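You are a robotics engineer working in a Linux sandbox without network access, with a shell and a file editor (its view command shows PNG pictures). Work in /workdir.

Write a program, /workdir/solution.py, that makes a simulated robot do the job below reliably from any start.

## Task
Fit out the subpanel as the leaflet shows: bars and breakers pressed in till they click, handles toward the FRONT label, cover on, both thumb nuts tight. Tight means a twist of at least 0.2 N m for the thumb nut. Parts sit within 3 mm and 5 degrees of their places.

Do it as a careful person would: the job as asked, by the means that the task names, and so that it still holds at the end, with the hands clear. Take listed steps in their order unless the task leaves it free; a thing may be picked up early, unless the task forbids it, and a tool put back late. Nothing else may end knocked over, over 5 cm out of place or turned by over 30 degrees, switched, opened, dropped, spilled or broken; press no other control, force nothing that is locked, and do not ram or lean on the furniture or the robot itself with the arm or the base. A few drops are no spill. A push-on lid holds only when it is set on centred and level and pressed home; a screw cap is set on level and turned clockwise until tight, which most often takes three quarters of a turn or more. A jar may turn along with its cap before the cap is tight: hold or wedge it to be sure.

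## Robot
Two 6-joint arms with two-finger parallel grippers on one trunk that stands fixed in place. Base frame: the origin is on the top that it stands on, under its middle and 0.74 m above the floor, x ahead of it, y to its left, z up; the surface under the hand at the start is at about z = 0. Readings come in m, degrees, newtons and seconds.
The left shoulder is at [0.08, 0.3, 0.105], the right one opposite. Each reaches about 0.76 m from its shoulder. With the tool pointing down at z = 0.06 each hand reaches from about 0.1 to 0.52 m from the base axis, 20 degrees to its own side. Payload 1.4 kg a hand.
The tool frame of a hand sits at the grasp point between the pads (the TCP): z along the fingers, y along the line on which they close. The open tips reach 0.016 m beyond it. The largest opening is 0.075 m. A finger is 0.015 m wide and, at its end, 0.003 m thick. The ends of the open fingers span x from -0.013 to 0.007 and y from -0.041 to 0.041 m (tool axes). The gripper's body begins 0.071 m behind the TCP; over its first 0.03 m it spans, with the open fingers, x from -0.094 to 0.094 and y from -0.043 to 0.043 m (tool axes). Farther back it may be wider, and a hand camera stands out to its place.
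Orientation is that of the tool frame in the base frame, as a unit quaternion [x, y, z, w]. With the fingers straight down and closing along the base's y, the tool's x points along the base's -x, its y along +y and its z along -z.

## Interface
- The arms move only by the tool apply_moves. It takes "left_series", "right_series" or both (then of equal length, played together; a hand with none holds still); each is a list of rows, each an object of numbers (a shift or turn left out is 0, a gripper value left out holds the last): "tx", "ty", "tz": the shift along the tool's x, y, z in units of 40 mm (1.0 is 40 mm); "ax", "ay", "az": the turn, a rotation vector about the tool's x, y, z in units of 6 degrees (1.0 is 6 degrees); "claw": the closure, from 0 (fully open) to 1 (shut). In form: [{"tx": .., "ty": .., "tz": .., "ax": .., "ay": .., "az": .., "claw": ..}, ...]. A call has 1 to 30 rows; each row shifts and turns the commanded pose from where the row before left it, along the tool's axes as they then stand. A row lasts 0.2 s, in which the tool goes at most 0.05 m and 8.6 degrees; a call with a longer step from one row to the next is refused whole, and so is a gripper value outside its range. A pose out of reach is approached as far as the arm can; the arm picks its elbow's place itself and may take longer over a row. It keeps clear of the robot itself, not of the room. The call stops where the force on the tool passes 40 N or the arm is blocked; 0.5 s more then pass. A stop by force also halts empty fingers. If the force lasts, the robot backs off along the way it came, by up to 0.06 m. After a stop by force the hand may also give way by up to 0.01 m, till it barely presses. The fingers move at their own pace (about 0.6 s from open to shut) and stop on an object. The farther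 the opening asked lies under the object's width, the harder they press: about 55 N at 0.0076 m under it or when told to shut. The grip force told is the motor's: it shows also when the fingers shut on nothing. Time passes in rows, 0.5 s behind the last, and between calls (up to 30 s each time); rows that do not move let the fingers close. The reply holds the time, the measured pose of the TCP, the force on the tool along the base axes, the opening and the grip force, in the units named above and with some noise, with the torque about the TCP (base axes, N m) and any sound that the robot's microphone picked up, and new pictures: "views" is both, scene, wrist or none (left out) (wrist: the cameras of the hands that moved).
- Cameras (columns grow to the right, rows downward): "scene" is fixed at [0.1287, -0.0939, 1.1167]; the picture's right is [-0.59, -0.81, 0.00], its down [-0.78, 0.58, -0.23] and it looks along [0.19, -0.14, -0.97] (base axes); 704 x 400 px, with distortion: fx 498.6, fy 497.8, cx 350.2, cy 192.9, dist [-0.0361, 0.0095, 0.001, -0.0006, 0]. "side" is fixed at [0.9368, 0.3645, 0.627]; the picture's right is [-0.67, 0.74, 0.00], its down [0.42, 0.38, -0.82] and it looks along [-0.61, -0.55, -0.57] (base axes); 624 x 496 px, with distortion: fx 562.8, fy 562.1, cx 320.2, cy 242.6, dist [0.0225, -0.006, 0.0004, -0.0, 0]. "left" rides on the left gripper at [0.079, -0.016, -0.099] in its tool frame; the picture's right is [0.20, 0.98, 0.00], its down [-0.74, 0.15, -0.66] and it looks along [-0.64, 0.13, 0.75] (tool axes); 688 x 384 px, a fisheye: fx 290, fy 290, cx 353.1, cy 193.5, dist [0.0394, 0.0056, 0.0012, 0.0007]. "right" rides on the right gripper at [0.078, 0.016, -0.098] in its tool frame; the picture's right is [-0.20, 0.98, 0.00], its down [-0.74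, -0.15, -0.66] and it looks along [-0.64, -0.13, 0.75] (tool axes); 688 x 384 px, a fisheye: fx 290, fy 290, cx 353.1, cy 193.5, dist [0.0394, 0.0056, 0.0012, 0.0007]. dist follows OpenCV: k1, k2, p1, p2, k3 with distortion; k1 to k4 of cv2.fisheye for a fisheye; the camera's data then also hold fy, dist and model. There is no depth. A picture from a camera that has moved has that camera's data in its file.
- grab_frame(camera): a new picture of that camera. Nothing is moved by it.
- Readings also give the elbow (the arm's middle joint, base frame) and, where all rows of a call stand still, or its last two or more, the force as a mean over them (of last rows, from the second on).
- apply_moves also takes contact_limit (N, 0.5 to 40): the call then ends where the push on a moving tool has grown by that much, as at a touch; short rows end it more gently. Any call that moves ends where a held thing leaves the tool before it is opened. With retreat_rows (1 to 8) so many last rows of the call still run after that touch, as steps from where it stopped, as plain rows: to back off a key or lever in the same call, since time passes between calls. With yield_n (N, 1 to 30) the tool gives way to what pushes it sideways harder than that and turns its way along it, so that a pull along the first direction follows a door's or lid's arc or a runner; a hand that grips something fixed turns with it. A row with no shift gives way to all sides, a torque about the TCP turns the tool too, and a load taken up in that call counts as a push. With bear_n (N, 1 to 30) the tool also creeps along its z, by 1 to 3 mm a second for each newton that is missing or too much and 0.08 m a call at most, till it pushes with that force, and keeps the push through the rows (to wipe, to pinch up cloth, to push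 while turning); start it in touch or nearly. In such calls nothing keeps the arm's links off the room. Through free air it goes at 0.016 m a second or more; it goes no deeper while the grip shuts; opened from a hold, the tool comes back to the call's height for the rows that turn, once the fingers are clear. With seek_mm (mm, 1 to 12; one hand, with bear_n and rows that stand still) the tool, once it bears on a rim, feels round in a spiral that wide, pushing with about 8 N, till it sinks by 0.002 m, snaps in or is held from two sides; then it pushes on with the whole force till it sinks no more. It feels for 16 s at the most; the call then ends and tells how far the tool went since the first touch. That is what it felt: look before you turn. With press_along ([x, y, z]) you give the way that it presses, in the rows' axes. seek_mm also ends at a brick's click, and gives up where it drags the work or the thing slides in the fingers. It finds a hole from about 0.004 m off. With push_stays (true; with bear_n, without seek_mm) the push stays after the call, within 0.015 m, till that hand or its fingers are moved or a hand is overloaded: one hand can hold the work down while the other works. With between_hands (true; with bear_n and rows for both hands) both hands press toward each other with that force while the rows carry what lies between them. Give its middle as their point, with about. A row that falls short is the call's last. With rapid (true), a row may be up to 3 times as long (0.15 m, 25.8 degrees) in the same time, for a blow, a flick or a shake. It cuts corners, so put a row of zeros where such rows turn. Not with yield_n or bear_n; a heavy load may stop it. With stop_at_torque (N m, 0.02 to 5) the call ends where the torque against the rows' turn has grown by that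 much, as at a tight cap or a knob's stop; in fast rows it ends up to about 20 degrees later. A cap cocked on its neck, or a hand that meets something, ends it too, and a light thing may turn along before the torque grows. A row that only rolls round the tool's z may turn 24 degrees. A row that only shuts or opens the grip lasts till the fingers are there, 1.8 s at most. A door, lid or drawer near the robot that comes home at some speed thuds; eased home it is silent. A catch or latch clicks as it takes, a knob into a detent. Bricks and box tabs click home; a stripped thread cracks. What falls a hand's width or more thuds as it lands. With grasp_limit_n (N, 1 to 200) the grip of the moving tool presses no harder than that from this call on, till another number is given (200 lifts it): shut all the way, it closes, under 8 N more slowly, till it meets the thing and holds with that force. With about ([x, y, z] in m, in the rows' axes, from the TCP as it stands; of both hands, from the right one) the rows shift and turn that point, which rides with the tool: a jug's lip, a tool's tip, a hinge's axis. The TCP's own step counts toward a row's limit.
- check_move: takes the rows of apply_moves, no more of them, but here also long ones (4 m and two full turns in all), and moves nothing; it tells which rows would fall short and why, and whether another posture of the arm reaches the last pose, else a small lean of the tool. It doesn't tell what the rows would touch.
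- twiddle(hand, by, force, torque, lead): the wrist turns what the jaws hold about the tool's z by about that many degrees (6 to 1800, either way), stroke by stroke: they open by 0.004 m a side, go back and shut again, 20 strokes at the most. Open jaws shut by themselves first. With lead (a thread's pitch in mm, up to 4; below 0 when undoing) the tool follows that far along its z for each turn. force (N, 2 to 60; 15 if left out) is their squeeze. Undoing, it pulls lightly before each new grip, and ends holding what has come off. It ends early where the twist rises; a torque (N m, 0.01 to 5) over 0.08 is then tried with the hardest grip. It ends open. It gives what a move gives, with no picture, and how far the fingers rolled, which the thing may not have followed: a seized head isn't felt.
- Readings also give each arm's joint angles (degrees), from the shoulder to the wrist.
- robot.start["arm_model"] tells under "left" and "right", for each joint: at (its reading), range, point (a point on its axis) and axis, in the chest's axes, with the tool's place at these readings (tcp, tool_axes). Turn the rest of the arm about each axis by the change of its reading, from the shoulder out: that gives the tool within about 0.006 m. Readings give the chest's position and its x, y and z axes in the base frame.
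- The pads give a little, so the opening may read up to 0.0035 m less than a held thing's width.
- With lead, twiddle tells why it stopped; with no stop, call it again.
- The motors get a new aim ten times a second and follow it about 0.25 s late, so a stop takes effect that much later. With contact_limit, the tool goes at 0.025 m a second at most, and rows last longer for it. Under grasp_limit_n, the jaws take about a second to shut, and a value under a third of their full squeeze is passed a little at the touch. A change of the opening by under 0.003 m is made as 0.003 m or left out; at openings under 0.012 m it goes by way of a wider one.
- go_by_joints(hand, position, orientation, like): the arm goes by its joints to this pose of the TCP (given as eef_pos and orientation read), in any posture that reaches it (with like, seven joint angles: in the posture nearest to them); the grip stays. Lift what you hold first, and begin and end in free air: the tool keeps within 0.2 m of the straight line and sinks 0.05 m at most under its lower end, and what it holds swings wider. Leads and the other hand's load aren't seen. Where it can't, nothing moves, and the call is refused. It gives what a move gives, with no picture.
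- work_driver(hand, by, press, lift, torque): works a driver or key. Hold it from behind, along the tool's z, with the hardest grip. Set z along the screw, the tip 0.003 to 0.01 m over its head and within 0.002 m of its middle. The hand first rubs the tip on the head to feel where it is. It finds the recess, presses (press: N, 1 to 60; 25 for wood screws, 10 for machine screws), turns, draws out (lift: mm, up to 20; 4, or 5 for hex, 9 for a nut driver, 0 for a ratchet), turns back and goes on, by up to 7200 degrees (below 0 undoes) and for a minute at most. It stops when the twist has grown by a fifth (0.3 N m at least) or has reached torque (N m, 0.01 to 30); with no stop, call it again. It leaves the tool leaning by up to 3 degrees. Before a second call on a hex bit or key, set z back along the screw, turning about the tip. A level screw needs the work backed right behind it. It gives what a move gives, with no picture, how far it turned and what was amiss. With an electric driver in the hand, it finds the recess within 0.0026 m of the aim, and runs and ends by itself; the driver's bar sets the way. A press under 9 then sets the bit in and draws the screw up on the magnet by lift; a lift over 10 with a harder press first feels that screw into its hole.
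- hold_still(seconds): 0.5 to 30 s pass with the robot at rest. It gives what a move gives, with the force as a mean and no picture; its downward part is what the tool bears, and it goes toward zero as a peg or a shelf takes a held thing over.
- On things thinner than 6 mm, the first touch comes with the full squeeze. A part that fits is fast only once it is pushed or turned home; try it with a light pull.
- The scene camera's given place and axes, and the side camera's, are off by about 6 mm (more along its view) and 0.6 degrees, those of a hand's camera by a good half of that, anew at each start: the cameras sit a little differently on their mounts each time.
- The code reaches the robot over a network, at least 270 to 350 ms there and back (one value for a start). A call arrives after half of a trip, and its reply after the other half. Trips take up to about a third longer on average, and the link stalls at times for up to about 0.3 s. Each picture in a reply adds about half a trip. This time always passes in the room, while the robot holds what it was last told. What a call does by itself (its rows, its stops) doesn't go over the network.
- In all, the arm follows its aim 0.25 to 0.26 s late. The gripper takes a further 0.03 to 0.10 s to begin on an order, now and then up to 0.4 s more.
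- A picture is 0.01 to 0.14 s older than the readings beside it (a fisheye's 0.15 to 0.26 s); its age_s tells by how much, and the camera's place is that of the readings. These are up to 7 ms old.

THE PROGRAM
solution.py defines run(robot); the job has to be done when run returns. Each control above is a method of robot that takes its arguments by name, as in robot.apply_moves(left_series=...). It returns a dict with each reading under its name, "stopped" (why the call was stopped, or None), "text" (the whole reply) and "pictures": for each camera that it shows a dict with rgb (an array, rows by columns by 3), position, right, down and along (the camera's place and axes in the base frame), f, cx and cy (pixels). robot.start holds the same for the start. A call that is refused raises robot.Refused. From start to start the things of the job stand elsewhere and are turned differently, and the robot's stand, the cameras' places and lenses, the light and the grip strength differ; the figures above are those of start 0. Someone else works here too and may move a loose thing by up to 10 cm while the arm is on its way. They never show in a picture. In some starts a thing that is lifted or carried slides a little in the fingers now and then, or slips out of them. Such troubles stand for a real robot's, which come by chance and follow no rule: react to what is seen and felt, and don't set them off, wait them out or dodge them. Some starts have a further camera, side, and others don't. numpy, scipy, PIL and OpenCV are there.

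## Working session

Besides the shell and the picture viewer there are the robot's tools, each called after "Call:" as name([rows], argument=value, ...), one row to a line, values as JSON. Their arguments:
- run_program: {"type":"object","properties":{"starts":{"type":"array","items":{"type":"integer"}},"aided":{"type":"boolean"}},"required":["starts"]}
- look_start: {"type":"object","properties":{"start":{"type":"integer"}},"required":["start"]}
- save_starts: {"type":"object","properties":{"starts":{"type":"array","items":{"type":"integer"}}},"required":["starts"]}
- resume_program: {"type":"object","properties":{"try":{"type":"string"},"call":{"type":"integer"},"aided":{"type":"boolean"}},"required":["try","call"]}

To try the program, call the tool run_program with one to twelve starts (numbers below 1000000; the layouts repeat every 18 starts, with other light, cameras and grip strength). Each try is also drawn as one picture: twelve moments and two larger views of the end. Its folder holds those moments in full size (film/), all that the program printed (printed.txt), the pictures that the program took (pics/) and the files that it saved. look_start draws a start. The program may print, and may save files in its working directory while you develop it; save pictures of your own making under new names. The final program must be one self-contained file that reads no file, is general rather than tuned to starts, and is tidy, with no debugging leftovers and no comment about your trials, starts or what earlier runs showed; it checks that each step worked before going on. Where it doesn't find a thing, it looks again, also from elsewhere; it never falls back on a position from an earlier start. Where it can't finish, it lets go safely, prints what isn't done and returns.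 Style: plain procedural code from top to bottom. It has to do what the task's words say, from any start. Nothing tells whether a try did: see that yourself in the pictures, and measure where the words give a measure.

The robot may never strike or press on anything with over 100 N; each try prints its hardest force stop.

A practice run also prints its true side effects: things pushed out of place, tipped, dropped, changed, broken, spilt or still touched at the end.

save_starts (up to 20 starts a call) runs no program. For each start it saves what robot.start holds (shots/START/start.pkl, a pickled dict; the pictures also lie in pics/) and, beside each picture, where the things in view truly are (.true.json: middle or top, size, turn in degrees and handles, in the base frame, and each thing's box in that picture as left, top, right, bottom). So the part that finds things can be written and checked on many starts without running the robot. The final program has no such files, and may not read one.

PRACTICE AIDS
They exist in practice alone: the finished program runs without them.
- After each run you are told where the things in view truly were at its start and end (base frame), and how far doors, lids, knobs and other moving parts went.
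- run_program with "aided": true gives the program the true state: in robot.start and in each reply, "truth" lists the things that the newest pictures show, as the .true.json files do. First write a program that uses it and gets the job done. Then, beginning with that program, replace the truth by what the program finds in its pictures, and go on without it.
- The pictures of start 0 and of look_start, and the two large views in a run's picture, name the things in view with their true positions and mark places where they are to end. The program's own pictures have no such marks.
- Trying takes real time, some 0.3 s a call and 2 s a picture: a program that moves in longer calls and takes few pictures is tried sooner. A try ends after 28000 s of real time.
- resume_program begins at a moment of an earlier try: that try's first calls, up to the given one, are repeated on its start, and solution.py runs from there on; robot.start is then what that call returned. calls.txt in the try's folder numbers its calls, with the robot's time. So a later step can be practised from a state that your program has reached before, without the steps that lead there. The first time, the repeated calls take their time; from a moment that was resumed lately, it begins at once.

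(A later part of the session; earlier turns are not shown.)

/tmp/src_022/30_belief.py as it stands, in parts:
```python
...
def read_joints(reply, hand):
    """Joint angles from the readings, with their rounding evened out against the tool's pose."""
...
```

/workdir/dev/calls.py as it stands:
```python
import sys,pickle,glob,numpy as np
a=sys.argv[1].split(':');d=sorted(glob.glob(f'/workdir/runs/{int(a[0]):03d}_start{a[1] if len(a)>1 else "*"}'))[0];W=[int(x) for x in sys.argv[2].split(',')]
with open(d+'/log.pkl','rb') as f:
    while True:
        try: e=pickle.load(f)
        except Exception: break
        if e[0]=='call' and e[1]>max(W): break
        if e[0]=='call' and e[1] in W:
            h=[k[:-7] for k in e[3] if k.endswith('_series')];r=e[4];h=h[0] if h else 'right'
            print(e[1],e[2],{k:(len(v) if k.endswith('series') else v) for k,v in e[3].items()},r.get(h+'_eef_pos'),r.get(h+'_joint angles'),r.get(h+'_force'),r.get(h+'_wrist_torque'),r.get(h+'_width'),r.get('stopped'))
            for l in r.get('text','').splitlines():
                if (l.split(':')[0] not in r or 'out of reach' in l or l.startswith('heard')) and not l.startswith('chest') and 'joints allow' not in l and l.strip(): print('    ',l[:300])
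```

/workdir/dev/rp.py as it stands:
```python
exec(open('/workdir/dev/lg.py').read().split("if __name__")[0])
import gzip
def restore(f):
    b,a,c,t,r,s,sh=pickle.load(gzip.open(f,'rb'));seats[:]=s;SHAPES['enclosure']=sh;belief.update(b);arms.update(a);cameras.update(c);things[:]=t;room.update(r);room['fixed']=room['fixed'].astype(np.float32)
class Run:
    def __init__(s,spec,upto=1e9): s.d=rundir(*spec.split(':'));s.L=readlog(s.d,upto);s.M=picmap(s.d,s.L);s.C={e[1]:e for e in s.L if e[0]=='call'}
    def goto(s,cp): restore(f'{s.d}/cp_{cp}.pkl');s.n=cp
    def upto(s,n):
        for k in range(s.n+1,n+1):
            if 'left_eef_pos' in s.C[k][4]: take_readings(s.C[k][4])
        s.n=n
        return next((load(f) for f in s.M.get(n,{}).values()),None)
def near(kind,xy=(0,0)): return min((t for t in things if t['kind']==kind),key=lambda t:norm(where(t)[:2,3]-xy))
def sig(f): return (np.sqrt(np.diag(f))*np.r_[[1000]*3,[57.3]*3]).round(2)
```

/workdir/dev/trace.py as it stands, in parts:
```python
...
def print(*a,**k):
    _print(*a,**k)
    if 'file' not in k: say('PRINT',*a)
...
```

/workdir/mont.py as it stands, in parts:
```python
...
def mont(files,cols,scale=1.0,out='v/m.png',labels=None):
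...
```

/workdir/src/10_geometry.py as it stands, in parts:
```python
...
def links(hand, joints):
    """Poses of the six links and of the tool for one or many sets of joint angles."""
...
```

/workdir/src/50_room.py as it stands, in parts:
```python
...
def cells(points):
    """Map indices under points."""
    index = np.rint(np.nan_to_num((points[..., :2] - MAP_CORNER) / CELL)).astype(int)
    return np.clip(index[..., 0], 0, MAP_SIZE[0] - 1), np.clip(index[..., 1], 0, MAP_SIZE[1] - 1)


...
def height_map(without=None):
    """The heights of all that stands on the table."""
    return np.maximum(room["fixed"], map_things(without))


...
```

Call:
run_program(starts=[200,201,202,203,204,205,206,207])

```text
start 200: the program ran to its end; ended at 3225 s after 1156 calls; force stops 0; side effects: none; picture: runs/043_start200/film.png
truly, at the start (base frame, m): subpanel enclosure middle [0.247, -0.033, 0.033], turned -92.0 degrees; panel cover middle [0.478, -0.073, 0.01], turned -90.0 degrees; brass ground bar middle [0.483, 0.2, 0.008], turned -86.0 degrees; silver neutral bar middle [0.473, -0.316, 0.008], turned -92.0 degrees; green double breaker middle [0.386, -0.308, 0.033], turned -91.0 degrees; red twenty amp breaker middle [0.289, 0.177, 0.033], turned -83.0 degrees; red twenty amp breaker middle [0.276, -0.247, 0.033], turned -89.0 degrees; blue fifteen amp breaker middle [0.172, 0.215, 0.033], turned -100.0 degrees; yellow twenty five amp breaker middle [0.388, 0.17, 0.033], turned -87.0 degrees; blue fifteen amp breaker middle [0.255, -0.305, 0.033], turned -104.0 degrees; blue fifteen amp breaker middle [0.163, 0.278, 0.033], turned -115.0 degrees; red twenty amp breaker middle [0.394, 0.218, 0.033], turned -83.0 degrees; yellow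 twenty five amp breaker middle [0.25, -0.374, 0.033], turned -99.0 degrees; red twenty amp breaker middle [0.332, 0.335, 0.012], turned 12.0 degrees; blue fifteen amp breaker middle [0.382, -0.365, 0.033], turned -83.0 degrees; thumb nut middle [0.423, 0.302, 0.008], turned -80.0 degrees
truly, at the end (base frame, m): subpanel enclosure middle [0.248, -0.033, 0.033], turned -92.0 degrees; panel cover middle [0.247, -0.034, 0.062], turned -92.0 degrees; brass ground bar middle [0.187, -0.001, 0.038], turned -92.0 degrees; silver neutral bar middle [0.309, -0.065, 0.038], turned -91.0 degrees; green double breaker middle [0.252, 0.094, 0.043], turned -92.0 degrees; red twenty amp breaker middle [0.25, 0.03, 0.043], turned -92.0 degrees; red twenty amp breaker middle [0.246, -0.097, 0.043], turned -92.0 degrees; blue fifteen amp breaker middle [0.249, 0.005, 0.043], turned -93.0 degrees; yellow twenty five amp breaker middle [0.248, -0.021, 0.043], turned -92.0 degrees; blue fifteen amp breaker middle [0.247, -0.071, 0.043], turned -91.0 degrees; blue fifteen amp breaker middle [0.243, -0.173, 0.043], turned -92.0 degrees; red twenty amp breaker middle [0.251, 0.055, 0.043], turned -90.0 degrees; yellow twenty five amp breaker middle [0.245, -0.122, 0.043], turned -92.0 degrees; red twenty amp breaker middle [0.244, -0.148, 0.043], turned -92.0 degrees; blue fifteen amp breaker middle [0.247, -0.046, 0.043], turned -93.0 degrees; thumb nut middle [0.188, 0.119, 0.063], turned -137.0 degrees
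Setback: dropped for practice
Setback: the brass part is not seen where it should be
Setback: dropped for practice
Setback: something is in the way of the blue part
Setback: the fingers did not get round the part
Setback: the red part is not seen where it should be
The subpanel is fitted out.

start 201: the program ran to its end; ended at 5185 s after 1220 calls; force stops 0; side effects: none; picture: runs/043_start201/film.png
truly, at the start (base frame, m): subpanel enclosure middle [0.259, -0.042, 0.033], turned -96.0 degrees; panel cover middle [0.469, -0.029, 0.01], turned -89.0 degrees; brass ground bar middle [0.482, 0.245, 0.008], turned -94.0 degrees; silver neutral bar middle [0.546, -0.267, 0.005], turned 103.0 degrees; green double breaker middle [0.373, -0.283, 0.033], turned -93.0 degrees; red twenty amp breaker middle [0.232, 0.175, 0.033], turned -93.0 degrees; red twenty amp breaker middle [0.241, -0.26, 0.033], turned -100.0 degrees; blue fifteen amp breaker middle [0.265, 0.23, 0.033], turned -98.0 degrees; yellow twenty five amp breaker middle [0.39, 0.176, 0.033], turned -93.0 degrees; blue fifteen amp breaker middle [0.265, -0.305, 0.033], turned -90.0 degrees; blue fifteen amp breaker middle [0.273, 0.283, 0.033], turned -97.0 degrees; red twenty amp breaker middle [0.378, 0.229, 0.033], turned -85.0 degrees; yellow twenty five amp breaker middle [0.251, -0.37, 0.012], turned -1.0 degrees; red twenty amp breaker middle [0.408, 0.322, 0.033], turned -93.0 degrees; blue fifteen amp breaker middle [0.459, -0.389, 0.033], turned -104.0 degrees; thumb nut middle [0.546, 0.183, 0.008], turned -71.0 degrees
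truly, at the end (base frame, m): subpanel enclosure middle [0.259, -0.042, 0.033], turned -96.0 degrees; panel cover middle [0.469, -0.029, 0.01], turned -89.0 degrees; brass ground bar middle [0.2, -0.005, 0.038], turned -96.0 degrees; silver neutral bar middle [0.322, -0.084, 0.04], turned 88.0 degrees; green double breaker middle [0.374, -0.277, 0.033], turned -96.0 degrees; red twenty amp breaker middle [0.232, 0.175, 0.033], turned -93.0 degrees; red twenty amp breaker middle [0.241, -0.26, 0.033], turned -100.0 degrees; blue fifteen amp breaker middle [0.265, 0.23, 0.033], turned -98.0 degrees; yellow twenty five amp breaker middle [0.39, 0.176, 0.033], turned -93.0 degrees; blue fifteen amp breaker middle [0.265, -0.305, 0.033], turned -90.0 degrees; blue fifteen amp breaker middle [0.273, 0.283, 0.033], turned -97.0 degrees; red twenty amp breaker middle [0.378, 0.229, 0.033], turned -85.0 degrees; yellow twenty five amp breaker middle [0.251, -0.37, 0.012], turned -1.0 degrees; red twenty amp breaker middle [0.408, 0.322, 0.033], turned -93.0 degrees; blue fifteen amp breaker middle [0.459, -0.389, 0.033], turned -104.0 degrees; thumb nut middle [0.546, 0.183, 0.008], turned -71.0 degrees
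Setback: dropped for practice
Setback: the silver part is not seen where it should be
Setback: the fingers did not get round the part
Setback: the silver part is not seen where it should be
Setback: no part that is due is found within reach
Setback: no part that is due is found within reach
Setback: the arm did not get to where it was sent
Setback: the silver part is not seen where it should be
Not done: silver, green, red, red, blue, yellow, blue, blue, red, yellow, red, blue, cover, nut, nut

start 202: the program ran to its end; ended at 2522 s after 900 calls; force stops 0; side effects: none; picture: runs/043_start202/film.png
truly, at the start (base frame, m): subpanel enclosure middle [0.25, -0.283, 0.033], turned -88.0 degrees; panel cover middle [0.445, -0.29, 0.01], turned -90.0 degrees; brass ground bar middle [0.395, -0.038, 0.005], turned -62.0 degrees; silver neutral bar middle [0.513, -0.528, 0.008], turned -108.0 degrees; green double breaker middle [0.352, -0.536, 0.033], turned -97.0 degrees; red twenty amp breaker middle [0.214, -0.072, 0.033], turned -80.0 degrees; red twenty amp breaker middle [0.242, -0.493, 0.033], turned -83.0 degrees; blue fifteen amp breaker middle [0.12, -0.075, 0.033], turned -80.0 degrees; yellow twenty five amp breaker middle [0.317, -0.074, 0.033], turned -89.0 degrees; blue fifteen amp breaker middle [0.122, -0.559, 0.033], turned -97.0 degrees; blue fifteen amp breaker middle [0.173, -0.022, 0.033], turned -92.0 degrees; red twenty amp breaker middle [0.316, -0.027, 0.033], turned -82.0 degrees; yellow twenty five amp breaker middle [0.153, -0.635, 0.033], turned -87.0 degrees; red twenty amp breaker middle [0.272, 0.041, 0.033], turned -108.0 degrees; blue fifteen amp breaker middle [0.26, -0.622, 0.033], turned -83.0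 degrees; thumb nut middle [0.454, 0.004, 0.008], turned -110.0 degrees
truly, at the end (base frame, m): subpanel enclosure middle [0.25, -0.283, 0.033], turned -88.0 degrees; panel cover middle [0.251, -0.283, 0.062], turned -88.0 degrees; brass ground bar middle [0.187, -0.256, 0.038], turned -87.0 degrees; silver neutral bar middle [0.313, -0.31, 0.038], turned -88.0 degrees; green double breaker middle [0.245, -0.156, 0.043], turned -88.0 degrees; red twenty amp breaker middle [0.247, -0.194, 0.043], turned -88.0 degrees; red twenty amp breaker middle [0.255, -0.397, 0.043], turned -88.0 degrees; blue fifteen amp breaker middle [0.256, -0.423, 0.043], turned -88.0 degrees; yellow twenty five amp breaker middle [0.25, -0.27, 0.043], turned -87.0 degrees; blue fifteen amp breaker middle [0.251, -0.296, 0.043], turned -88.0 degrees; blue fifteen amp breaker middle [0.249, -0.245, 0.043], turned -88.0 degrees; red twenty amp breaker middle [0.248, -0.22, 0.043], turned -88.0 degrees; yellow twenty five amp breaker middle [0.254, -0.372, 0.043], turned -88.0 degrees; red twenty amp breaker middle [0.253, -0.346, 0.043], turned -88.0 degrees; blue fifteen amp breaker middle [0.252, -0.321, 0.043], turned -87.0 degrees; thumb nut middle [0.32, -0.43, 0.063], turned 43.0 degrees
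Setback: dropped for practice
Setback: a part has slipped out of the fingers
Setback: the arm did not get to where it was sent
Setback: dropped for practice
Setback: the arm was stopped on its way: stopped in row 28 (left hand): the arm was blocked (upper arm on something outside); the commanded pose is now the measured one
Setback: a part has slipped out of the fingers
The subpanel is fitted out.

start 203: the program ran to its end; ended at 2276 s after 811 calls; force stops 0; side effects: none; picture: runs/043_start203/film.png
truly, at the start (base frame, m): subpanel enclosure middle [0.28, -0.284, 0.033], turned -94.0 degrees; panel cover middle [0.495, -0.29, 0.01], turned -90.0 degrees; brass ground bar middle [0.484, 0.005, 0.008], turned -77.0 degrees; silver neutral bar middle [0.476, -0.558, 0.008], turned -73.0 degrees; green double breaker middle [0.401, -0.526, 0.025], turned -102.0 degrees; red twenty amp breaker middle [0.259, -0.074, 0.033], turned -90.0 degrees; red twenty amp breaker middle [0.161, -0.508, 0.033], turned -58.0 degrees; blue fifteen amp breaker middle [0.271, -0.022, 0.033], turned -85.0 degrees; yellow twenty five amp breaker middle [0.366, -0.083, 0.033], turned -90.0 degrees; blue fifteen amp breaker middle [0.274, -0.535, 0.033], turned -104.0 degrees; blue fifteen amp breaker middle [0.166, -0.02, 0.033], turned -64.0 degrees; red twenty amp breaker middle [0.382, -0.036, 0.033], turned -86.0 degrees; yellow twenty five amp breaker middle [0.234, -0.603, 0.033], turned -95.0 degrees; red twenty amp breaker middle [0.351, 0.054, 0.033], turned -113.0 degrees; blue fifteen amp breaker middle [0.391, -0.615, 0.033], turned -88.0 degrees; thumb nut middle [0.436, 0.024, 0.008], turned 48.0 degrees
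truly, at the end (base frame, m): subpanel enclosure middle [0.279, -0.284, 0.033], turned -94.0 degrees; panel cover middle [0.279, -0.283, 0.062], turned -94.0 degrees; brass ground bar middle [0.22, -0.25, 0.038], turned 86.0 degrees; silver neutral bar middle [0.339, -0.318, 0.038], turned 86.0 degrees; green double breaker middle [0.288, -0.157, 0.043], turned -94.0 degrees; red twenty amp breaker middle [0.284, -0.221, 0.043], turned -94.0 degrees; red twenty amp breaker middle [0.272, -0.398, 0.043], turned -93.0 degrees; blue fifteen amp breaker middle [0.282, -0.246, 0.043], turned -94.0 degrees; yellow twenty five amp breaker middle [0.28, -0.271, 0.043], turned -94.0 degrees; blue fifteen amp breaker middle [0.27, -0.424, 0.043], turned -92.0 degrees; blue fifteen amp breaker middle [0.279, -0.297, 0.043], turned -94.0 degrees; red twenty amp breaker middle [0.285, -0.195, 0.043], turned -94.0 degrees; yellow twenty five amp breaker middle [0.273, -0.373, 0.043], turned -94.0 degrees; red twenty amp breaker middle [0.275, -0.347, 0.043], turned -94.0 degrees; blue fifteen amp breaker middle [0.277, -0.322, 0.043], turned -93.0 degrees; thumb nut middle [0.226, -0.13, 0.063], turned 89.0 degrees
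Setback: dropped for practice
Setback: the yellow part is not seen where it should be
Setback: dropped for practice
The subpanel is fitted out.

start 204: the program ran to its end; ended at 2274 s after 859 calls; force stops 0; side effects: none; picture: runs/043_start204/film.png
truly, at the start (base frame, m): subpanel enclosure middle [0.238, -0.197, 0.033], turned -91.0 degrees; panel cover middle [0.44, -0.191, 0.01], turned -89.0 degrees; brass ground bar middle [0.408, 0.063, 0.008], turned -95.0 degrees; silver neutral bar middle [0.414, -0.45, 0.008], turned -89.0 degrees; green double breaker middle [0.35, -0.438, 0.033], turned -91.0 degrees; red twenty amp breaker middle [0.231, 0.019, 0.033], turned -89.0 degrees; red twenty amp breaker middle [0.218, -0.4, 0.033], turned -90.0 degrees; blue fifteen amp breaker middle [0.194, 0.084, 0.033], turned -97.0 degrees; yellow twenty five amp breaker middle [0.334, 0.031, 0.033], turned -88.0 degrees; blue fifteen amp breaker middle [0.233, -0.452, 0.033], turned -110.0 degrees; blue fifteen amp breaker middle [0.227, 0.178, 0.033], turned -99.0 degrees; red twenty amp breaker middle [0.31, 0.086, 0.033], turned -95.0 degrees; yellow twenty five amp breaker middle [0.125, -0.468, 0.033], turned -59.0 degrees; red twenty amp breaker middle [0.408, 0.146, 0.033], turned -76.0 degrees; blue fifteen amp breaker middle [0.404, -0.525, 0.033], turned -82.0 degrees; thumb nut middle [0.458, 0.016, 0.008], turned -88.0 degrees
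truly, at the end (base frame, m): subpanel enclosure middle [0.238, -0.197, 0.033], turned -91.0 degrees; panel cover middle [0.239, -0.197, 0.062], turned -91.0 degrees; brass ground bar middle [0.177, -0.166, 0.038], turned -91.0 degrees; silver neutral bar middle [0.299, -0.229, 0.038], turned 89.0 degrees; green double breaker middle [0.241, -0.07, 0.043], turned -91.0 degrees; red twenty amp breaker middle [0.24, -0.108, 0.043], turned -91.0 degrees; red twenty amp breaker middle [0.235, -0.311, 0.043], turned -91.0 degrees; blue fifteen amp breaker middle [0.238, -0.21, 0.043], turned -92.0 degrees; yellow twenty five amp breaker middle [0.238, -0.184, 0.043], turned -91.0 degrees; blue fifteen amp breaker middle [0.239, -0.159, 0.043], turned -91.0 degrees; blue fifteen amp breaker middle [0.237, -0.235, 0.043], turned -91.0 degrees; red twenty amp breaker middle [0.239, -0.134, 0.043], turned -92.0 degrees; yellow twenty five amp breaker middle [0.236, -0.286, 0.043], turned -92.0 degrees; red twenty amp breaker middle [0.236, -0.261, 0.043], turned -91.0 degrees; blue fifteen amp breaker middle [0.234, -0.337, 0.043], turned -92.0 degrees; thumb nut middle [0.298, -0.349, 0.063], turned -176.0 degrees
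Setback: the green part is not seen where it should be
Setback: dropped for practice
Setback: dropped for practice
The subpanel is fitted out.

start 205: the program ran to its end; ended at 2614 s after 932 calls; force stops 0; side effects: none; picture: runs/043_start205/film.png
truly, at the start (base frame, m): subpanel enclosure middle [0.264, -0.193, 0.033], turned -94.0 degrees; panel cover middle [0.483, -0.202, 0.01], turned -90.0 degrees; brass ground bar middle [0.469, 0.075, 0.005], turned -76.0 degrees; silver neutral bar middle [0.454, -0.433, 0.008], turned -103.0 degrees; green double breaker middle [0.373, -0.434, 0.033], turned -88.0 degrees; red twenty amp breaker middle [0.239, 0.012, 0.033], turned -96.0 degrees; red twenty amp breaker middle [0.261, -0.41, 0.033], turned -98.0 degrees; blue fifteen amp breaker middle [0.278, 0.073, 0.033], turned -107.0 degrees; yellow twenty five amp breaker middle [0.35, 0.015, 0.033], turned -86.0 degrees; blue fifteen amp breaker middle [0.265, -0.455, 0.033], turned -90.0 degrees; blue fifteen amp breaker middle [0.268, 0.154, 0.033], turned -122.0 degrees; red twenty amp breaker middle [0.38, 0.075, 0.033], turned -90.0 degrees; yellow twenty five amp breaker middle [0.223, -0.523, 0.012], turned 86.0 degrees; red twenty amp breaker middle [0.383, 0.144, 0.033], turned -73.0 degrees; blue fifteen amp breaker middle [0.413, -0.526, 0.012], turned -169.0 degrees; thumb nut middle [0.542, 0.015, 0.008], turned -93.0 degrees
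truly, at the end (base frame, m): subpanel enclosure middle [0.264, -0.193, 0.033], turned -94.0 degrees; panel cover middle [0.264, -0.192, 0.062], turned -94.0 degrees; brass ground bar middle [0.204, -0.158, 0.038], turned 86.0 degrees; silver neutral bar middle [0.324, -0.227, 0.038], turned -93.0 degrees; green double breaker middle [0.273, -0.066, 0.043], turned -94.0 degrees; red twenty amp breaker middle [0.269, -0.129, 0.043], turned -94.0 degrees; red twenty amp breaker middle [0.27, -0.104, 0.043], turned -94.0 degrees; blue fifteen amp breaker middle [0.267, -0.155, 0.043], turned -93.0 degrees; yellow twenty five amp breaker middle [0.265, -0.18, 0.043], turned -94.0 degrees; blue fifteen amp breaker middle [0.263, -0.205, 0.043], turned -94.0 degrees; blue fifteen amp breaker middle [0.261, -0.231, 0.043], turned -93.0 degrees; red twenty amp breaker middle [0.256, -0.307, 0.043], turned -94.0 degrees; yellow twenty five amp breaker middle [0.258, -0.281, 0.043], turned -94.0 degrees; red twenty amp breaker middle [0.26, -0.256, 0.043], turned -94.0 degrees; blue fifteen amp breaker middle [0.254, -0.332, 0.043], turned -94.0 degrees; thumb nut middle [0.317, -0.347, 0.063], turned -62.0 degrees
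Setback: a part has slipped out of the fingers
Setback: dropped for practice
Setback: the fingers did not get round the part
Setback: dropped for practice
The subpanel is fitted out.

start 206: the program ran to its end; ended at 2180 s after 788 calls; force stops 0; side effects: none; picture: runs/043_start206/film.png
truly, at the start (base frame, m): subpanel enclosure middle [0.299, -0.292, 0.033], turned -93.0 degrees; panel cover middle [0.495, -0.29, 0.01], turned -90.0 degrees; brass ground bar middle [0.48, 0.018, 0.008], turned -65.0 degrees; silver neutral bar middle [0.474, -0.599, 0.008], turned -112.0 degrees; green double breaker middle [0.395, -0.544, 0.033], turned -84.0 degrees; red twenty amp breaker middle [0.143, -0.089, 0.033], turned -67.0 degrees; red twenty amp breaker middle [0.133, -0.45, 0.033], turned -66.0 degrees; blue fifteen amp breaker middle [0.236, -0.063, 0.012], turned -97.0 degrees; yellow twenty five amp breaker middle [0.392, -0.079, 0.033], turned -79.0 degrees; blue fifteen amp breaker middle [0.228, -0.522, 0.033], turned -99.0 degrees; blue fifteen amp breaker middle [0.262, 0.037, 0.033], turned -108.0 degrees; red twenty amp breaker middle [0.402, -0.019, 0.033], turned -83.0 degrees; yellow twenty five amp breaker middle [0.208, -0.602, 0.033], turned -70.0 degrees; red twenty amp breaker middle [0.395, 0.041, 0.033], turned -77.0 degrees; blue fifteen amp breaker middle [0.392, -0.635, 0.012], turned 16.0 degrees; thumb nut middle [0.537, -0.063, 0.008], turned -164.0 degrees
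truly, at the end (base frame, m): subpanel enclosure middle [0.299, -0.292, 0.033], turned -93.0 degrees; panel cover middle [0.299, -0.292, 0.062], turned -93.0 degrees; brass ground bar middle [0.239, -0.259, 0.038], turned -93.0 degrees; silver neutral bar middle [0.36, -0.325, 0.038], turned -93.0 degrees; green double breaker middle [0.305, -0.165, 0.043], turned -92.0 degrees; red twenty amp breaker middle [0.302, -0.228, 0.043], turned -93.0 degrees; red twenty amp breaker middle [0.304, -0.203, 0.043], turned -93.0 degrees; blue fifteen amp breaker middle [0.297, -0.33, 0.043], turned -92.0 degrees; yellow twenty five amp breaker middle [0.3, -0.279, 0.043], turned -93.0 degrees; blue fifteen amp breaker middle [0.301, -0.254, 0.043], turned -93.0 degrees; blue fifteen amp breaker middle [0.292, -0.431, 0.043], turned -91.0 degrees; red twenty amp breaker middle [0.294, -0.406, 0.043], turned -93.0 degrees; yellow twenty five amp breaker middle [0.295, -0.38, 0.043], turned -93.0 degrees; red twenty amp breaker middle [0.296, -0.355, 0.043], turned -93.0 degrees; blue fifteen amp breaker middle [0.299, -0.304, 0.043], turned -93.0 degrees; thumb nut middle [0.243, -0.139, 0.063], turned 128.0 degrees
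Setback: the blue part is not seen where it should be
Setback: the blue part is not seen where it should be
Setback: dropped for practice
The subpanel is fitted out.

start 207: the program ran to its end; ended at 2468 s after 924 calls; force stops 0; side effects: none; picture: runs/043_start207/film.png
truly, at the start (base frame, m): subpanel enclosure middle [0.21, -0.038, 0.033], turned -93.0 degrees; panel cover middle [0.437, -0.055, 0.01], turned -100.0 degrees; brass ground bar middle [0.477, 0.21, 0.008], turned -90.0 degrees; silver neutral bar middle [0.463, -0.305, 0.008], turned -84.0 degrees; green double breaker middle [0.392, -0.288, 0.033], turned -95.0 degrees; red twenty amp breaker middle [0.177, 0.169, 0.033], turned -90.0 degrees; red twenty amp breaker middle [0.253, -0.249, 0.033], turned -89.0 degrees; blue fifteen amp breaker middle [0.275, 0.178, 0.033], turned -93.0 degrees; yellow twenty five amp breaker middle [0.382, 0.176, 0.033], turned -89.0 degrees; blue fifteen amp breaker middle [0.263, -0.302, 0.033], turned -94.0 degrees; blue fifteen amp breaker middle [0.203, 0.289, 0.012], turned 107.0 degrees; red twenty amp breaker middle [0.353, 0.22, 0.033], turned -91.0 degrees; yellow twenty five amp breaker middle [0.29, -0.375, 0.012], turned 140.0 degrees; red twenty amp breaker middle [0.341, 0.309, 0.033], turned -121.0 degrees; blue fifteen amp breaker middle [0.403, -0.399, 0.033], turned -91.0 degrees; thumb nut middle [0.537, 0.244, 0.008], turned -118.0 degrees
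truly, at the end (base frame, m): subpanel enclosure middle [0.21, -0.038, 0.033], turned -93.0 degrees; panel cover middle [0.209, -0.037, 0.062], turned -94.0 degrees; brass ground bar middle [0.149, -0.004, 0.038], turned 87.0 degrees; silver neutral bar middle [0.27, -0.072, 0.038], turned 87.0 degrees; green double breaker middle [0.217, 0.089, 0.043], turned -94.0 degrees; red twenty amp breaker middle [0.213, 0.025, 0.043], turned -95.0 degrees; red twenty amp breaker middle [0.206, -0.101, 0.043], turned -93.0 degrees; blue fifteen amp breaker middle [0.212, 0.0, 0.043], turned -93.0 degrees; yellow twenty five amp breaker middle [0.21, -0.025, 0.043], turned -93.0 degrees; blue fifteen amp breaker middle [0.209, -0.051, 0.043], turned -93.0 degrees; blue fifteen amp breaker middle [0.202, -0.177, 0.043], turned -95.0 degrees; red twenty amp breaker middle [0.215, 0.051, 0.043], turned -94.0 degrees; yellow twenty five amp breaker middle [0.204, -0.127, 0.043], turned -94.0 degrees; red twenty amp breaker middle [0.203, -0.152, 0.043], turned -93.0 degrees; blue fifteen amp breaker middle [0.207, -0.076, 0.043], turned -93.0 degrees; thumb nut middle [0.154, 0.116, 0.063], turned -180.0 degrees
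Setback: dropped for practice
Setback: dropped for practice
The subpanel is fitted out.
```

```bash
cd /workdir; python dev/tv.py 043 | cut -c1-1500
```

```text
043_start200 |0 SURVEY 48:real 249 |48 br0L >t0 |66 br0L >t0 |82 br0L >t0 |98 br0L >t0 |114 br0L >0 LOST brass [183.  -6.  99.] !124:dropped for practice |127 SURVEY 155:recover brass 5 score 2.68 up [0.0 -1.0 0.0] [229. 11. 19.] 168:recover brass 5 score 3.02 up [-0.0 -1.0 -0.0] [231. 12. 16.] 171:real 564 MAKESHIFT |171 br2L/17 >t0 LOST brass [221.  15.   0.] !189:brass is not seen |192 SURVEY 216:recover brass 5 score 3.11 up [0.0 1.0 -0.0] [229. 14. 17.] 219:real 728 MAKESHIFT |219 br1L/6 >t1 |237 si0R >1 |271 br1L >t3 |290 br3L >t0 |307 br0L >0 |334 re0L >3 |358 re0L >4 |381 ye0R >10 |409 re0R >11 LOST red [ 242. -148.  107.] !419:dropped for practice |422 SURVEY 451:recover red 5 score 3.36 up [0.0 0.9 0.4] [ 214. -161. 60.] 453:real 1372 |453 bl0R >12 !464:something is in way of blue >8 |484 re3R/12 >t3 |500 bl0R >7 |527 ye0L >6 |558 bl0L/6 >5 |585 gr0R >t0 |604 gr0L >2 |634 re3R >t0 |659 re0R >9 |686 bl0R >t0 |703 bl0R >12 |729 re2L >t2 |750 re2R !758:fingers did not get round |761 re2L >t0 LOST red [ 210. -298.    0.] !781:red is not seen |784 SURVEY 793:real 2156 |793 re2R >t0 |809 re0R >11 |837 co0R >13 |860 nu0R >15 883:tighten |959 nu0L >14 993:tighten !1156:The subpanel is fitted out. END real 3581 cpu 402 t 3224

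043_start201 |0 SURVEY 72:real 419 |72 br0L >t0 |89 br0L >t0 |105 br0L >t0 |121 br0L >t0 |138 br0L >0 |171 si1R >t4 |190 si4R >t0 |207 si0R >1 LOST silver [315. -79.  96.] !217:dropped for practice |220 SURVEY 266:recover silver 5 score 0.95 up [0.1 -1.0 -0.1] [320. -83. 42.] 269:real 919 |269 si4R/18 LOST silver [312. -79.  43.] !273:silver is not seen |276 SURVEY 317:recover silver 5 score 0.73 up [0.0 -0.0 -1.0] [336. -47. 50.] 391:recover silver 5 score 0.55 up [0.2 -0.6 -0.8] [344. -39. 34.] 404:recover silver 5 score 0.87 up [-0.0 0.3 -1.0] [334. -66. 36.] 504:recover silver 5 score 1.50 up [0.0 -0.9 -0.4] [316. -84. 45.] 514:recover silver 5 score 1.12 up [0.0 -0.8 -0.5] [317. -82. 44.] 517:real 1895 MAKESHIFT |517 si2R/38 !525:fingers did not get round MAKESHIFT |528 si2L/17 LOST silver [310. -87.  51.] !534:silver is not seen |537 SURVEY 577:recover silver 5 score 0.77 up [0.0 -0.1 -1.0] [333. -43. 47.] 587:recover silver 5 score 0.56 up [0.1 -0.2 -1.0] [334. -30. 56.] 663:recover silver 5 score 0.57 up [-0.1 -0.2 -1.0] [335. -28. 71.] 676:recover silver 5 score 0.56 up [-0.1 -0.4 -0.9] [337. -24. 49.] 763:recover silver 5 score 1.53 up [0.0 -0.9 -0.4] [316. -86. 44.] 773:recover silver 5 score 0.62 up [-0.1 -0.3 -0.9] [340. -28. 40.] 776:silver real 2946 !776:no that is due is found within rea |776 SURVEY 807:recover silver 5 score 0.58 up [0.2 -0.2 -1.0] [353. -34. 62.] 817:recover silver 5 score 0.53 up [-0.1 0.1 -1.0] [337. -30. 32.] 889:recover silver 5 score 0.

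043_start202 |0 SURVEY 48:real 208 |48 si0R/12 >1 |76 br1R >t1 |93 br1L >t4 |113 br4R >t0 |132 br0R >0 |161 bl0R >12 LOST blue [ 269. -426.  106.] !171:dropped for practice |174 SURVEY 201:recover blue 5 score 2.04 up [1.0 -0.0 0.0] [ 260. -404. 38.] 203:real 633 |203 bl2R >t0 |221 re0R >11 |249 re0R >3 |276 ye0R LOST yellow [ 163. -640.   30.] !283:a has slipped out of fingers |286 SURVEY !297:arm did not get to where it was se |300 SURVEY 327:recover yellow 5 score 6.09 up [0.7 0.0 0.8] [ 167. -621. 33.] 329:real 948 |329 ye0R >t0 |345 ye0R >10 |370 re0R >4 |394 bl0R >5 |417 bl0R >8 |444 ye0R >6 LOST yellow [ 291. -229.  108.] !454:dropped for practice |457 SURVEY 467:real 1264 |467 bl0R >7 |493 re0R >9 |517 gr0R >2 |541 bl0R >12 MAKESHIFT |566 ye2L/5 !570:arm was stopped on its way: stoppe MAKESHIFT |573 ye2R/14 LOST yellow [ 523. -181.   43.] !587:a has slipped out of fingers |590 SURVEY 600:real 1574 MAKESHIFT |600 ye2R/4 >t2 |619 ye2R >t0 |635 ye0R >6 |664 co0R >13 |690 nu0R >14 715:tighten |801 nu0R >15 825:tighten !900:The subpanel is fitted out. END real 2770 cpu 249 t 2522

043_start203 |0 SURVEY 46:real 262 |46 br0R >0 |72 si0R/6 >1 |101 re0R >3 |125 bl0R >12 |149 re0R >4 |173 re0R >11 |203 bl0R >5 |228 ye0R >10 LOST yellow [ 263. -373.  107.] !238:dropped for practice |241 SURVEY 263:recover yellow 5 score 2.15 up [0.8 0.6 0.1] [ 297. -345. 55.] 265:real 798 |265 ye2R/18 LOST yellow [ 300. -376.   53.] !268:yellow is not seen |271 SURVEY 293:recover yellow 5 score 2.17 up [0.7 0.7 0.1] [ 297. -345. 50.] 295:real 945 |295 ye2R >t2 |312 ye0R >6 |339 bl0R >7 |362 bl0R >8 |387 re0R >t0 |403 re0R >9 |431 gr2R >t0 |447 gr0R >2 |475 ye2R >t0 |491 ye0R >10 |520 co0R >13 LOST cover [ 268. -285.  130.] !530:dropped for practice |533 SURVEY 570:recover cover 5 score 1.75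 up [-0.0 -0.1 1.0] [ 284. -286. 82.] 572:real 1676 |572 co0R >13 |598 nu0R >14 621:tighten |697 nu0R >t0 |715 nu0R >15 738:tighten !811:The subpanel is fitted out. END real 2659 cpu 339 t 2276

043_start204 |0 SURVEY 66:real 322 |66 si0R/6 >1 |94 br0R >0 |123 re0R >3 |150 gr0R LOST green [ 343. -440.   -0.] !153:green is not seen |156 SURVEY 163:real 537 |163 bl0R >5 |196 ye0R >6 |222 bl0R >7 |254 bl0R >12 |283 re0R >11 |306 re0R/6 >4 |341 ye0R >t0 |357 ye0R >10 |381 bl0L >t0 |400 bl0R >8 |436 re0L >t0 |455 re0R >9 LOST red [ 231. -260.  106.] !470:dropped for practice |473 SURVEY 482:real 1279 |482 gr0R >t0 |498 gr0R >2 |524 re1R >t0 |540 re0R >9 |569 co0R >13 |598 nu0R >15 626:tighten |695 nu0R >14 LOST nut [265. -68. 108.] !706:dropped for practice |709 SURVEY 744:recover nut 5 score 4.56 up [0.0 0.0 1.0] [284. -77. 62.] 747:real 2087 |747 nu0L >t0 |764 nu0L >14 784:tighten !859:The subpanel is fitted out. END real 2628 cpu 260 t 2274

043_start205 |0 SURVEY 74:real 383 |74 si0R >1 |102 br1R >t4 |118 br4R >t0 |134 br0R >0 |160 bl0R >5 |185 ye0R LOST yellow [349.  18.  36.] !192:a has slipped out of fingers |195 SURVEY 205:real 671 |205 re0R >4 216:thud LOST red [254. -34. 100.] !216:dropped for practice |219 SURVEY 235:real 769 |235 bl0R >7 |263 re0R >3 |287 gr0R >2 |314 bl0R !319:fingers did not get round |322 ye0L >t0 |342 ye0R >6 |371 bl0L >t0 |390 bl0R >8 |416 re0L >t0 |435 re0R >9 |464 re0L >t0 |483 re0R >11 |518 ye2R >t0 |534 ye0R >10 |564 re2L >t0 |583 re0R >4 |609 bl2R >t2 |625 bl2R >t0 |641 bl0R >12 |665 co0R >13 |688 nu0R >15 LOST nut [ 434. -406.  107.] !698:dropped for practice |701 SURVEY 708:real 1919 |708 nu0R >14 740:tighten |812 nu0L >t0 |835 nu0R >15 861:tighten !932:The subpanel is fitted out. END real 2909 cpu 319 t 2614

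043_start206 |0 SURVEY 64:real 304 |64 si0R >1 |94 br0R/6 >0 |121 re0R >4 |153 ye0R >10 |176 ye0R >6 |203 bl0R >5 |228 re0R >11 |255 re0R/6 >9 |282 gr0R >t0 |298 gr0R >2 |326 re0R >t0 |342 re0R >3 |370 bl2R >t0 |388 bl0R >7 |412 bl2L LOST blue [235. -95.  12.] !418:blue is not seen |421 SURVEY 430:real 1183 |430 bl2L >t0 |450 bl0R >8 |480 bl1R LOST blue [258.  29.  12.] !483:blue is not seen |486 SURVEY 495:real 1360 |495 bl0R/6 >12 |524 co0R >13 LOST cover [ 420. -282.  121.] !534:dropped for practice |537 SURVEY 562:recover cover 5 score 1.17 up [-0.0 0.3 0.9] [ 453. -285. 40.] 564:real 1548 |564 co0R/12 >13 |587 nu0R/6 >14 608:tighten |675 nu0R >t0 |692 nu0R >15 715:tighten !788:The subpanel is fitted out. END real 2544 cpu 243 t 2179

043_start207 |0 SURVEY 57:real 288 |57 br0L >0 |83 si0R >1 LOST silver [ 357. -159.   82.] !95:dropped for practice |98 SURVEY LOST enclosure [188. -38.   0.] 118:real 474 |118 si0R >1 |148 bl0R >8 |176 re0R >9 |206 bl0R >7 |236 re0L >3 |267 bl0L >5 |296 ye0L >6 |324 re0L/6 >4 |354 gr0R >t0 |373 gr0L >2 LOST green [197.  90. 108.] !387:dropped for practice |390 SURVEY 416:recover green 5 score 9.89 up [-0.3 0.0 1.0] [194. 94. 53.] 419:real 1227 |419 gr0L >2 |453 re0L >t0 |469 re0R >11 |501 ye2R >t2 |517 ye2R >t0 |535 ye0R >10 |562 bl2L/6 >t2 |583 bl2L >t0 |599 bl0R >12 |633 co0R >13 |656 nu0R >15 685:tighten |788 nu0L >14 818:tighten !924:The subpanel is fitted out. END real 2853 cpu 284 t 2468
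```

```bash
cd /workdir && python dev/tv.py 043:201 205-222,262-280,514-540; cat dev/lg.py | head -50; ls runs/043_start201/pics | wc -l
```

```text
[207] look sil 0.59/1.2/308
[207] == silver st0 [ 488 -270] right g0/0 cost 0.4 real 705 cpu 137 t 651
[209] look sil 0.52/1.0/461
[211] look sil 0.57/1.4/516
[212] down [0.5 0 -1.3 0.2 0 0.1]
[213] width 0.009
[215] look sil 0.68/1.7/390
[215] goal 1 in hand [0.7 -0.3 -0.5 -0.2 1 0.4]
[217] LOST silver [315. -79. 96.]
[217] == DROPPED silver [315. -79. 96.]
[217] PRINT Setback: dropped for practice
[217] == draw back
[220] == survey ['silver']
[266] == recover silver 5 score 0.95 up [0.1 -1 -0.1] [320. -83. 42.]
[269] surveyed missing [] real 919
[269] == silver st4 [312 -79] right g65/18 cost 9.3 real 920 cpu 191 t 898
[272] look sil 0.25/4.1/301 BAD
[273] look sil 0.32/4.3/168 BAD
[273] LOST silver [312. -79. 43.]
[273] PRINT Setback: the silver part is not seen where it should be
[273] == draw back
[276] == survey ['silver']
[279] inspect [315. -79.] 0
[514] == recover silver 5 score 1.12 up [0 -0.8 -0.5] [317. -82. 44.]
[517] surveyed missing [] real 1895
[517] makeshift
[517] == silver st2 [312 -83] right g43/38 cost -0.7 real 1897 cpu 467 t 2029
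[520] look sil 0.57/2.5/477
[522] look sil 0.59/3.0/485
[525] PRINT Setback: the fingers did not get round the part
[525] == draw back
[528] makeshift
[528] == silver st2 [310 -87] left g48/17 cost -0.2 real 1921 cpu 471 t 2057
[533] look sil 0.37/6.6/482 BAD
[534] look sil 0.35/5.1/443 BAD
[534] LOST silver [310. -87. 51.]
[534] PRINT Setback: the silver part is not seen where it should be
[534] == draw back
[537] == survey ['silver']
[540] inspect [610. 95.] 0
exec(open('/workdir/dev/lib.py').read())
def rundir(n,s=None): return sorted(glob.glob(f'/workdir/runs/{int(n):03d}_start{"*" if s is None else s}'))[0]
def readlog(d,upto=1e9):
    L=[]
    with open(d+'/log.pkl','rb') as f:
        while True:
            try: L.append(pickle.load(f))
            except Exception: return L
            if L[-1][0]=='call' and L[-1][1]>upto: return L
def picmap(d,L):
    F=sorted(glob.glob(d+'/pics/*.png'),key=lambda f:int(os.path.basename(f).split('_')[0]));M={0:{}};Q={}
    for f in F:
        n,cam=os.path.basename(f)[:-4].split('_')[:2]
        if int(n)==0: M[0][cam]=f
        else: Q.setdefault(cam,[]).append(f)
    for e in L:
        if e[0]=='call':
            for cam in e[4].get('cams',[]):
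                if Q.get(cam): M.setdefault(e[1],{})[cam]=Q[cam].pop(0)
    return M
def view(specs,cols=2,z=1.1,box=None,out='v/m1.png',plain=False,on=None,r=70):
    """specs: list of (dir, calls); on='bra' crops round that kind's fit."""
    ims=[];lab=[]
    for d,calls in specs:
        L=readlog(d,max(calls));M=picmap(d,L)
        for c in calls:
            for cam,f in M.get(c,{}).items():
                E=[e for e in L if e[0]=='fit' and e[1]==c and e[2]==cam];p=load(f);b=box
                if on:
                    e=[e for e in E if e[3].startswith(on)];e=min(e,key=lambda e:norm(e[4]['pose'][:3,3])) if e else None
                    m=project(p,transform(e[4]['pose'],e[4]['edges']['points'].mean(0))) if e else np.array([344,200]);m=np.clip(m,(r*1.3,r),(688-r*1.3,384-r));b=(m[0]-r*1.3,m[1]-r,m[0]+r*1.3,m[1]+r)
                for pl in ((True,False) if plain=='both' else (plain,)):
                    ims.append(draw(p,[] if pl else [e[4] for e in E],z,b));lab.append(f'{c} {cam[0]} '+' '.join(f"{e[3][:2]}{e[4]['support']:.2f}" for e in E))
    mont(ims,cols,1,out,lab)
if __name__=='__main__' and sys.argv[0].endswith('lg.py'):
    A=sys.argv[1:];specs=[]
    while A and '=' not in A[0]: specs.append((rundir(*A[0].split(':')),[int(x) for x in A[1].split(',')]));A=A[2:]
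    view(specs,**eval('dict('+' '.join(A)+')'))
822
```

```bash
cd /workdir && python dev/tv.py 043:202 280-330,541-600
```

```text
[280] look yel 0.82/1.3/960
[281] down [-1.2 -0.3 -0.3 0.1 0 -0.1]
[282] width 0.0434
[283] >> stopped in row 5 (right hand): the held thing left the tool; the commanded pose is now the measured one
[283] LOST yellow [ 163. -640. 30.]
[283] PRINT Setback: a part has slipped out of the fingers
[283] == draw back
[286] == survey ['blue' 'red' 'yellow']
[289] inspect [ 174. -638.] 0
[291] inspect [ 97. -232.] 0
[295] inspect [706. 234.] 0
[297] PRINT Setback: the arm did not get to where it was sent
[297] == draw back
[300] == survey ['blue' 'red' 'yellow']
[304] inspect [ 176. -638.] 0
[306] inspect [302. -51.] 0
[308] inspect [157. -45.] 0
[310] inspect [ 97. -232.] 0
[327] == recover yellow 5 score 6.09 up [0.7 0 0.8] [ 167. -621. 33.]
[329] surveyed missing [] real 948
[329] == yellow st0 [ 166 -641] right g16/0 cost 2.6 real 949 cpu 147 t 1002
[541] look gre 0.94/1.0/698 enc 0.67/1.0/2360
[541] off [0.6 0.7 0.2 0.5 -0.3 -0.5]
[541] == blue st0 [127 -77] right g1/0 cost 1 real 1435 cpu 191 t 1479
[543] look blu 0.92/2.7/830
[545] look blu 0.89/2.0/926
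[546] down [-1.2 -0.4 0.4 0 -0.1 0.1]
[547] width 0.0434
[549] look blu 0.84/0.7/942
[549] goal 12 in hand [0.9 -0.3 -0.6 -0.2 0.3 0.1]
[551] look blu 0.79/1.4/786 enc 0.69/0.8/2252
[553] look blu 0.80/1.0/775 enc 0.66/1.3/2310
[553] off [0.4 0.6 -0.8 -0.6 -0.2 0.3]
[555] look blu 0.83/0.4/695 enc 0.66/1.0/2454
[555] off [0.2 0.9 0.1 0.5 -0.2 0.2]
[557] bear [0 0 -4] F [-1.1 -0.2 2.7] off [0 0.6 0.1 0.2 0 -0.3]
[557] off [0 0.6 0.1 0.2 0 -0.3]
[558] bear [0 0 -1] F [-1.5 -0.2 0.3] off [0.3 0.6 0.4 0.1 0 -0.2]
[563] >> heard: snap
[566] look blu 0.85/0.6/523 enc 0.71/1.1/3438
[566] off [0.4 0.3 -0.3 0.3 -0.1 -0.5]
[566] makeshift
[566] == yellow st2 [ 523 -180] left g22/5 cost -2.6 real 1502 cpu 201 t 1537
[570] >> stopped in row 28 (left hand): the arm was blocked (upper arm on something outside); the commanded pose is now the measured one
[570] PRINT Setback: the arm was stopped on its way: stopped in row 28 (left hand): the arm was blocked (upper arm on something outside); the commande
[570] == draw back
[573] makeshift
[573] == yellow st2 [ 523 -180] right g60/14 cost -2.4 real 1525 cpu 206 t 1570
[579] look yel 0.65/4.6/773
[581] look yel 0.71/1.2/632
[583] look yel 0.70/2.4/699
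[585] down [2.4 1.5 -5.3 10.1 -10 1.0]
[586] width 0.0582
[587] >> stopped in row 6 (right hand): the held thing left the tool; the commanded pose is now the measured one
[587] LOST yellow [ 523. -181. 43.]
[587] PRINT Setback: a part has slipped out of the fingers
[587] == draw back
[590] == survey ['yellow']
[594] inspect [ 518. -150.] 0
[597] found yellow yellow 2 2 [ 521 -150] su 0.92 sc 0.86
[600] surveyed missing [] real 1574
[600] makeshift
[600] == yellow st2 [ 522 -184] right g33/4 cost -2.5 real 1579 cpu 214 t 1651
```

```bash
cd /workdir && export OMP_NUM_THREADS=1; python dev/calls.py 043:202 295,296,297,298,567,568,569,570,571 | cut -c1-330; python - <<'EOF'
exec(open('/workdir/dev/rp.py').read())
R=Run('043:202',600)
print({n:list(m) for n,m in R.M.items() if 'scene' in m})
ims=[cv2.imread(R.M[0]['side'])] if 'side' in R.M[0] else []
ims+=[cv2.imread(R.M[n]['scene']) for n in [n for n,m in R.M.items() if 'scene' in m and n<570][-1:]]
R.goto(566);h=height_map();im=cv2.applyColorMap(np.uint8(np.clip(h/.3,0,1)*255),cv2.COLORMAP_VIRIDIS)
for n in (570,):
    J=read_joints(R.C[n][4],'left');ch=links('left',J);print(J,[c[:3,3].round(3) for c in ch])
    pts=[tuple(map(int,cells(c[:3,3])[::-1])) for c in ch]
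    for a,b in zip(pts,pts[1:]): cv2.line(im,a,b,(0,0,255),2)
ims.append(im[::-1,::-1].copy())
ims=[cv2.resize(i,(860,560)) for i in ims];mont(ims,2,1,'v/m1.png')
EOF
```

```text
295 apply_moves {'left_series': 1, 'views': 'wrist'} [0.0804, -0.1991, 0.1303] [87.3, 46.5, 0.0, 38.2, 73.3, 90.4, 5.2] [-0.7, -1.9, 0.6] [0.02, -0.02, -0.04] 0.075 None
296 apply_moves {'left_series': 30} [0.6107, 0.2398, 0.297] [8.9, 35.8, 0.0, 32.3, 56.5, 92.8, -23.8] [3.2, -0.6, 2.8] [0.0, 0.03, 0.02] 0.075 None
297 apply_moves {'left_series': 6} [0.6261, 0.2378, 0.1796] [9.1, 31.8, 0.0, 64.5, 33.0, 93.2, -24.8] [1.0, 0.1, 2.3] [-0.01, 0.06, 0.04] 0.075 None
298 apply_moves {'left_series': 3} [0.6189, 0.2382, 0.1644] [9.2, 32.6, 0.0, 64.8, 35.3, 93.4, -24.9] [-3.5, -0.4, 2.7] [0.06, -0.15, 0.03] 0.075 None
567 apply_moves {'right_series': 30} [-0.1502, -0.6004, 0.1971] [-124.3, 7.9, 0.0, 80.8, 65.2, 89.7, -6.8] [0.8, 2.0, -0.5] [0.0, 0.0, 0.01] 0.0515 None
568 apply_moves {'right_series': 3} [-0.1838, -0.59, 0.2035] [-130.0, 9.3, 0.0, 78.2, 64.5, 90.0, -0.3] [-1.3, -0.4, 1.3] [0.05, -0.03, 0.02] 0.0515 None
569 apply_moves {'left_series': 30, 'grasp_limit_n': 200} [0.5396, 0.5379, 0.3488] [-32.0, 30.0, 0.0, 34.4, 53.5, 66.5, -19.4] [-1.0, -1.1, -1.6] [0.0, -0.04, 0.03] 0.056 None
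570 apply_moves {'left_series': 30, 'grasp_limit_n': 200} [0.5095, -0.1226, 0.1571] [35.8, 53.4, 0.0, 33.8, 45.8, 52.6, -36.1] [1.3, -0.9, 1.0] [-0.02, -0.01, 0.01] 0.056 stopped in row 28 (left hand): the arm was blocked (upper arm on something outside); the commanded pose is now the measured one
571 apply_moves {'left_series': 3} [0.5091, -0.123, 0.162] [35.8, 53.2, 0.0, 33.1, 46.2, 52.6, -36.1] [-2.4, 1.0, -0.9] [-0.03, -0.01, 0.03] 0.056 None
{0: ['scene', 'left', 'right', 'side'], 7: ['scene'], 48: ['scene'], 176: ['scene'], 203: ['scene'], 289: ['scene'], 304: ['scene'], 329: ['scene'], 460: ['scene'], 467: ['scene'], 594: ['scene'], 600: ['scene']}
[-35.746  53.39   33.798  45.813 -37.407  36.129] [array([0.06 , 0.3  , 0.105]), array([0.076, 0.288, 0.105]), array([0.248, 0.165, 0.262]), array([0.444, 0.023, 0.334]), array([ 0.488, -0.008,  0.284]), array([ 0.488, -0.008,  0.284]), array([ 0.509, -0.123,  0.157])]
```

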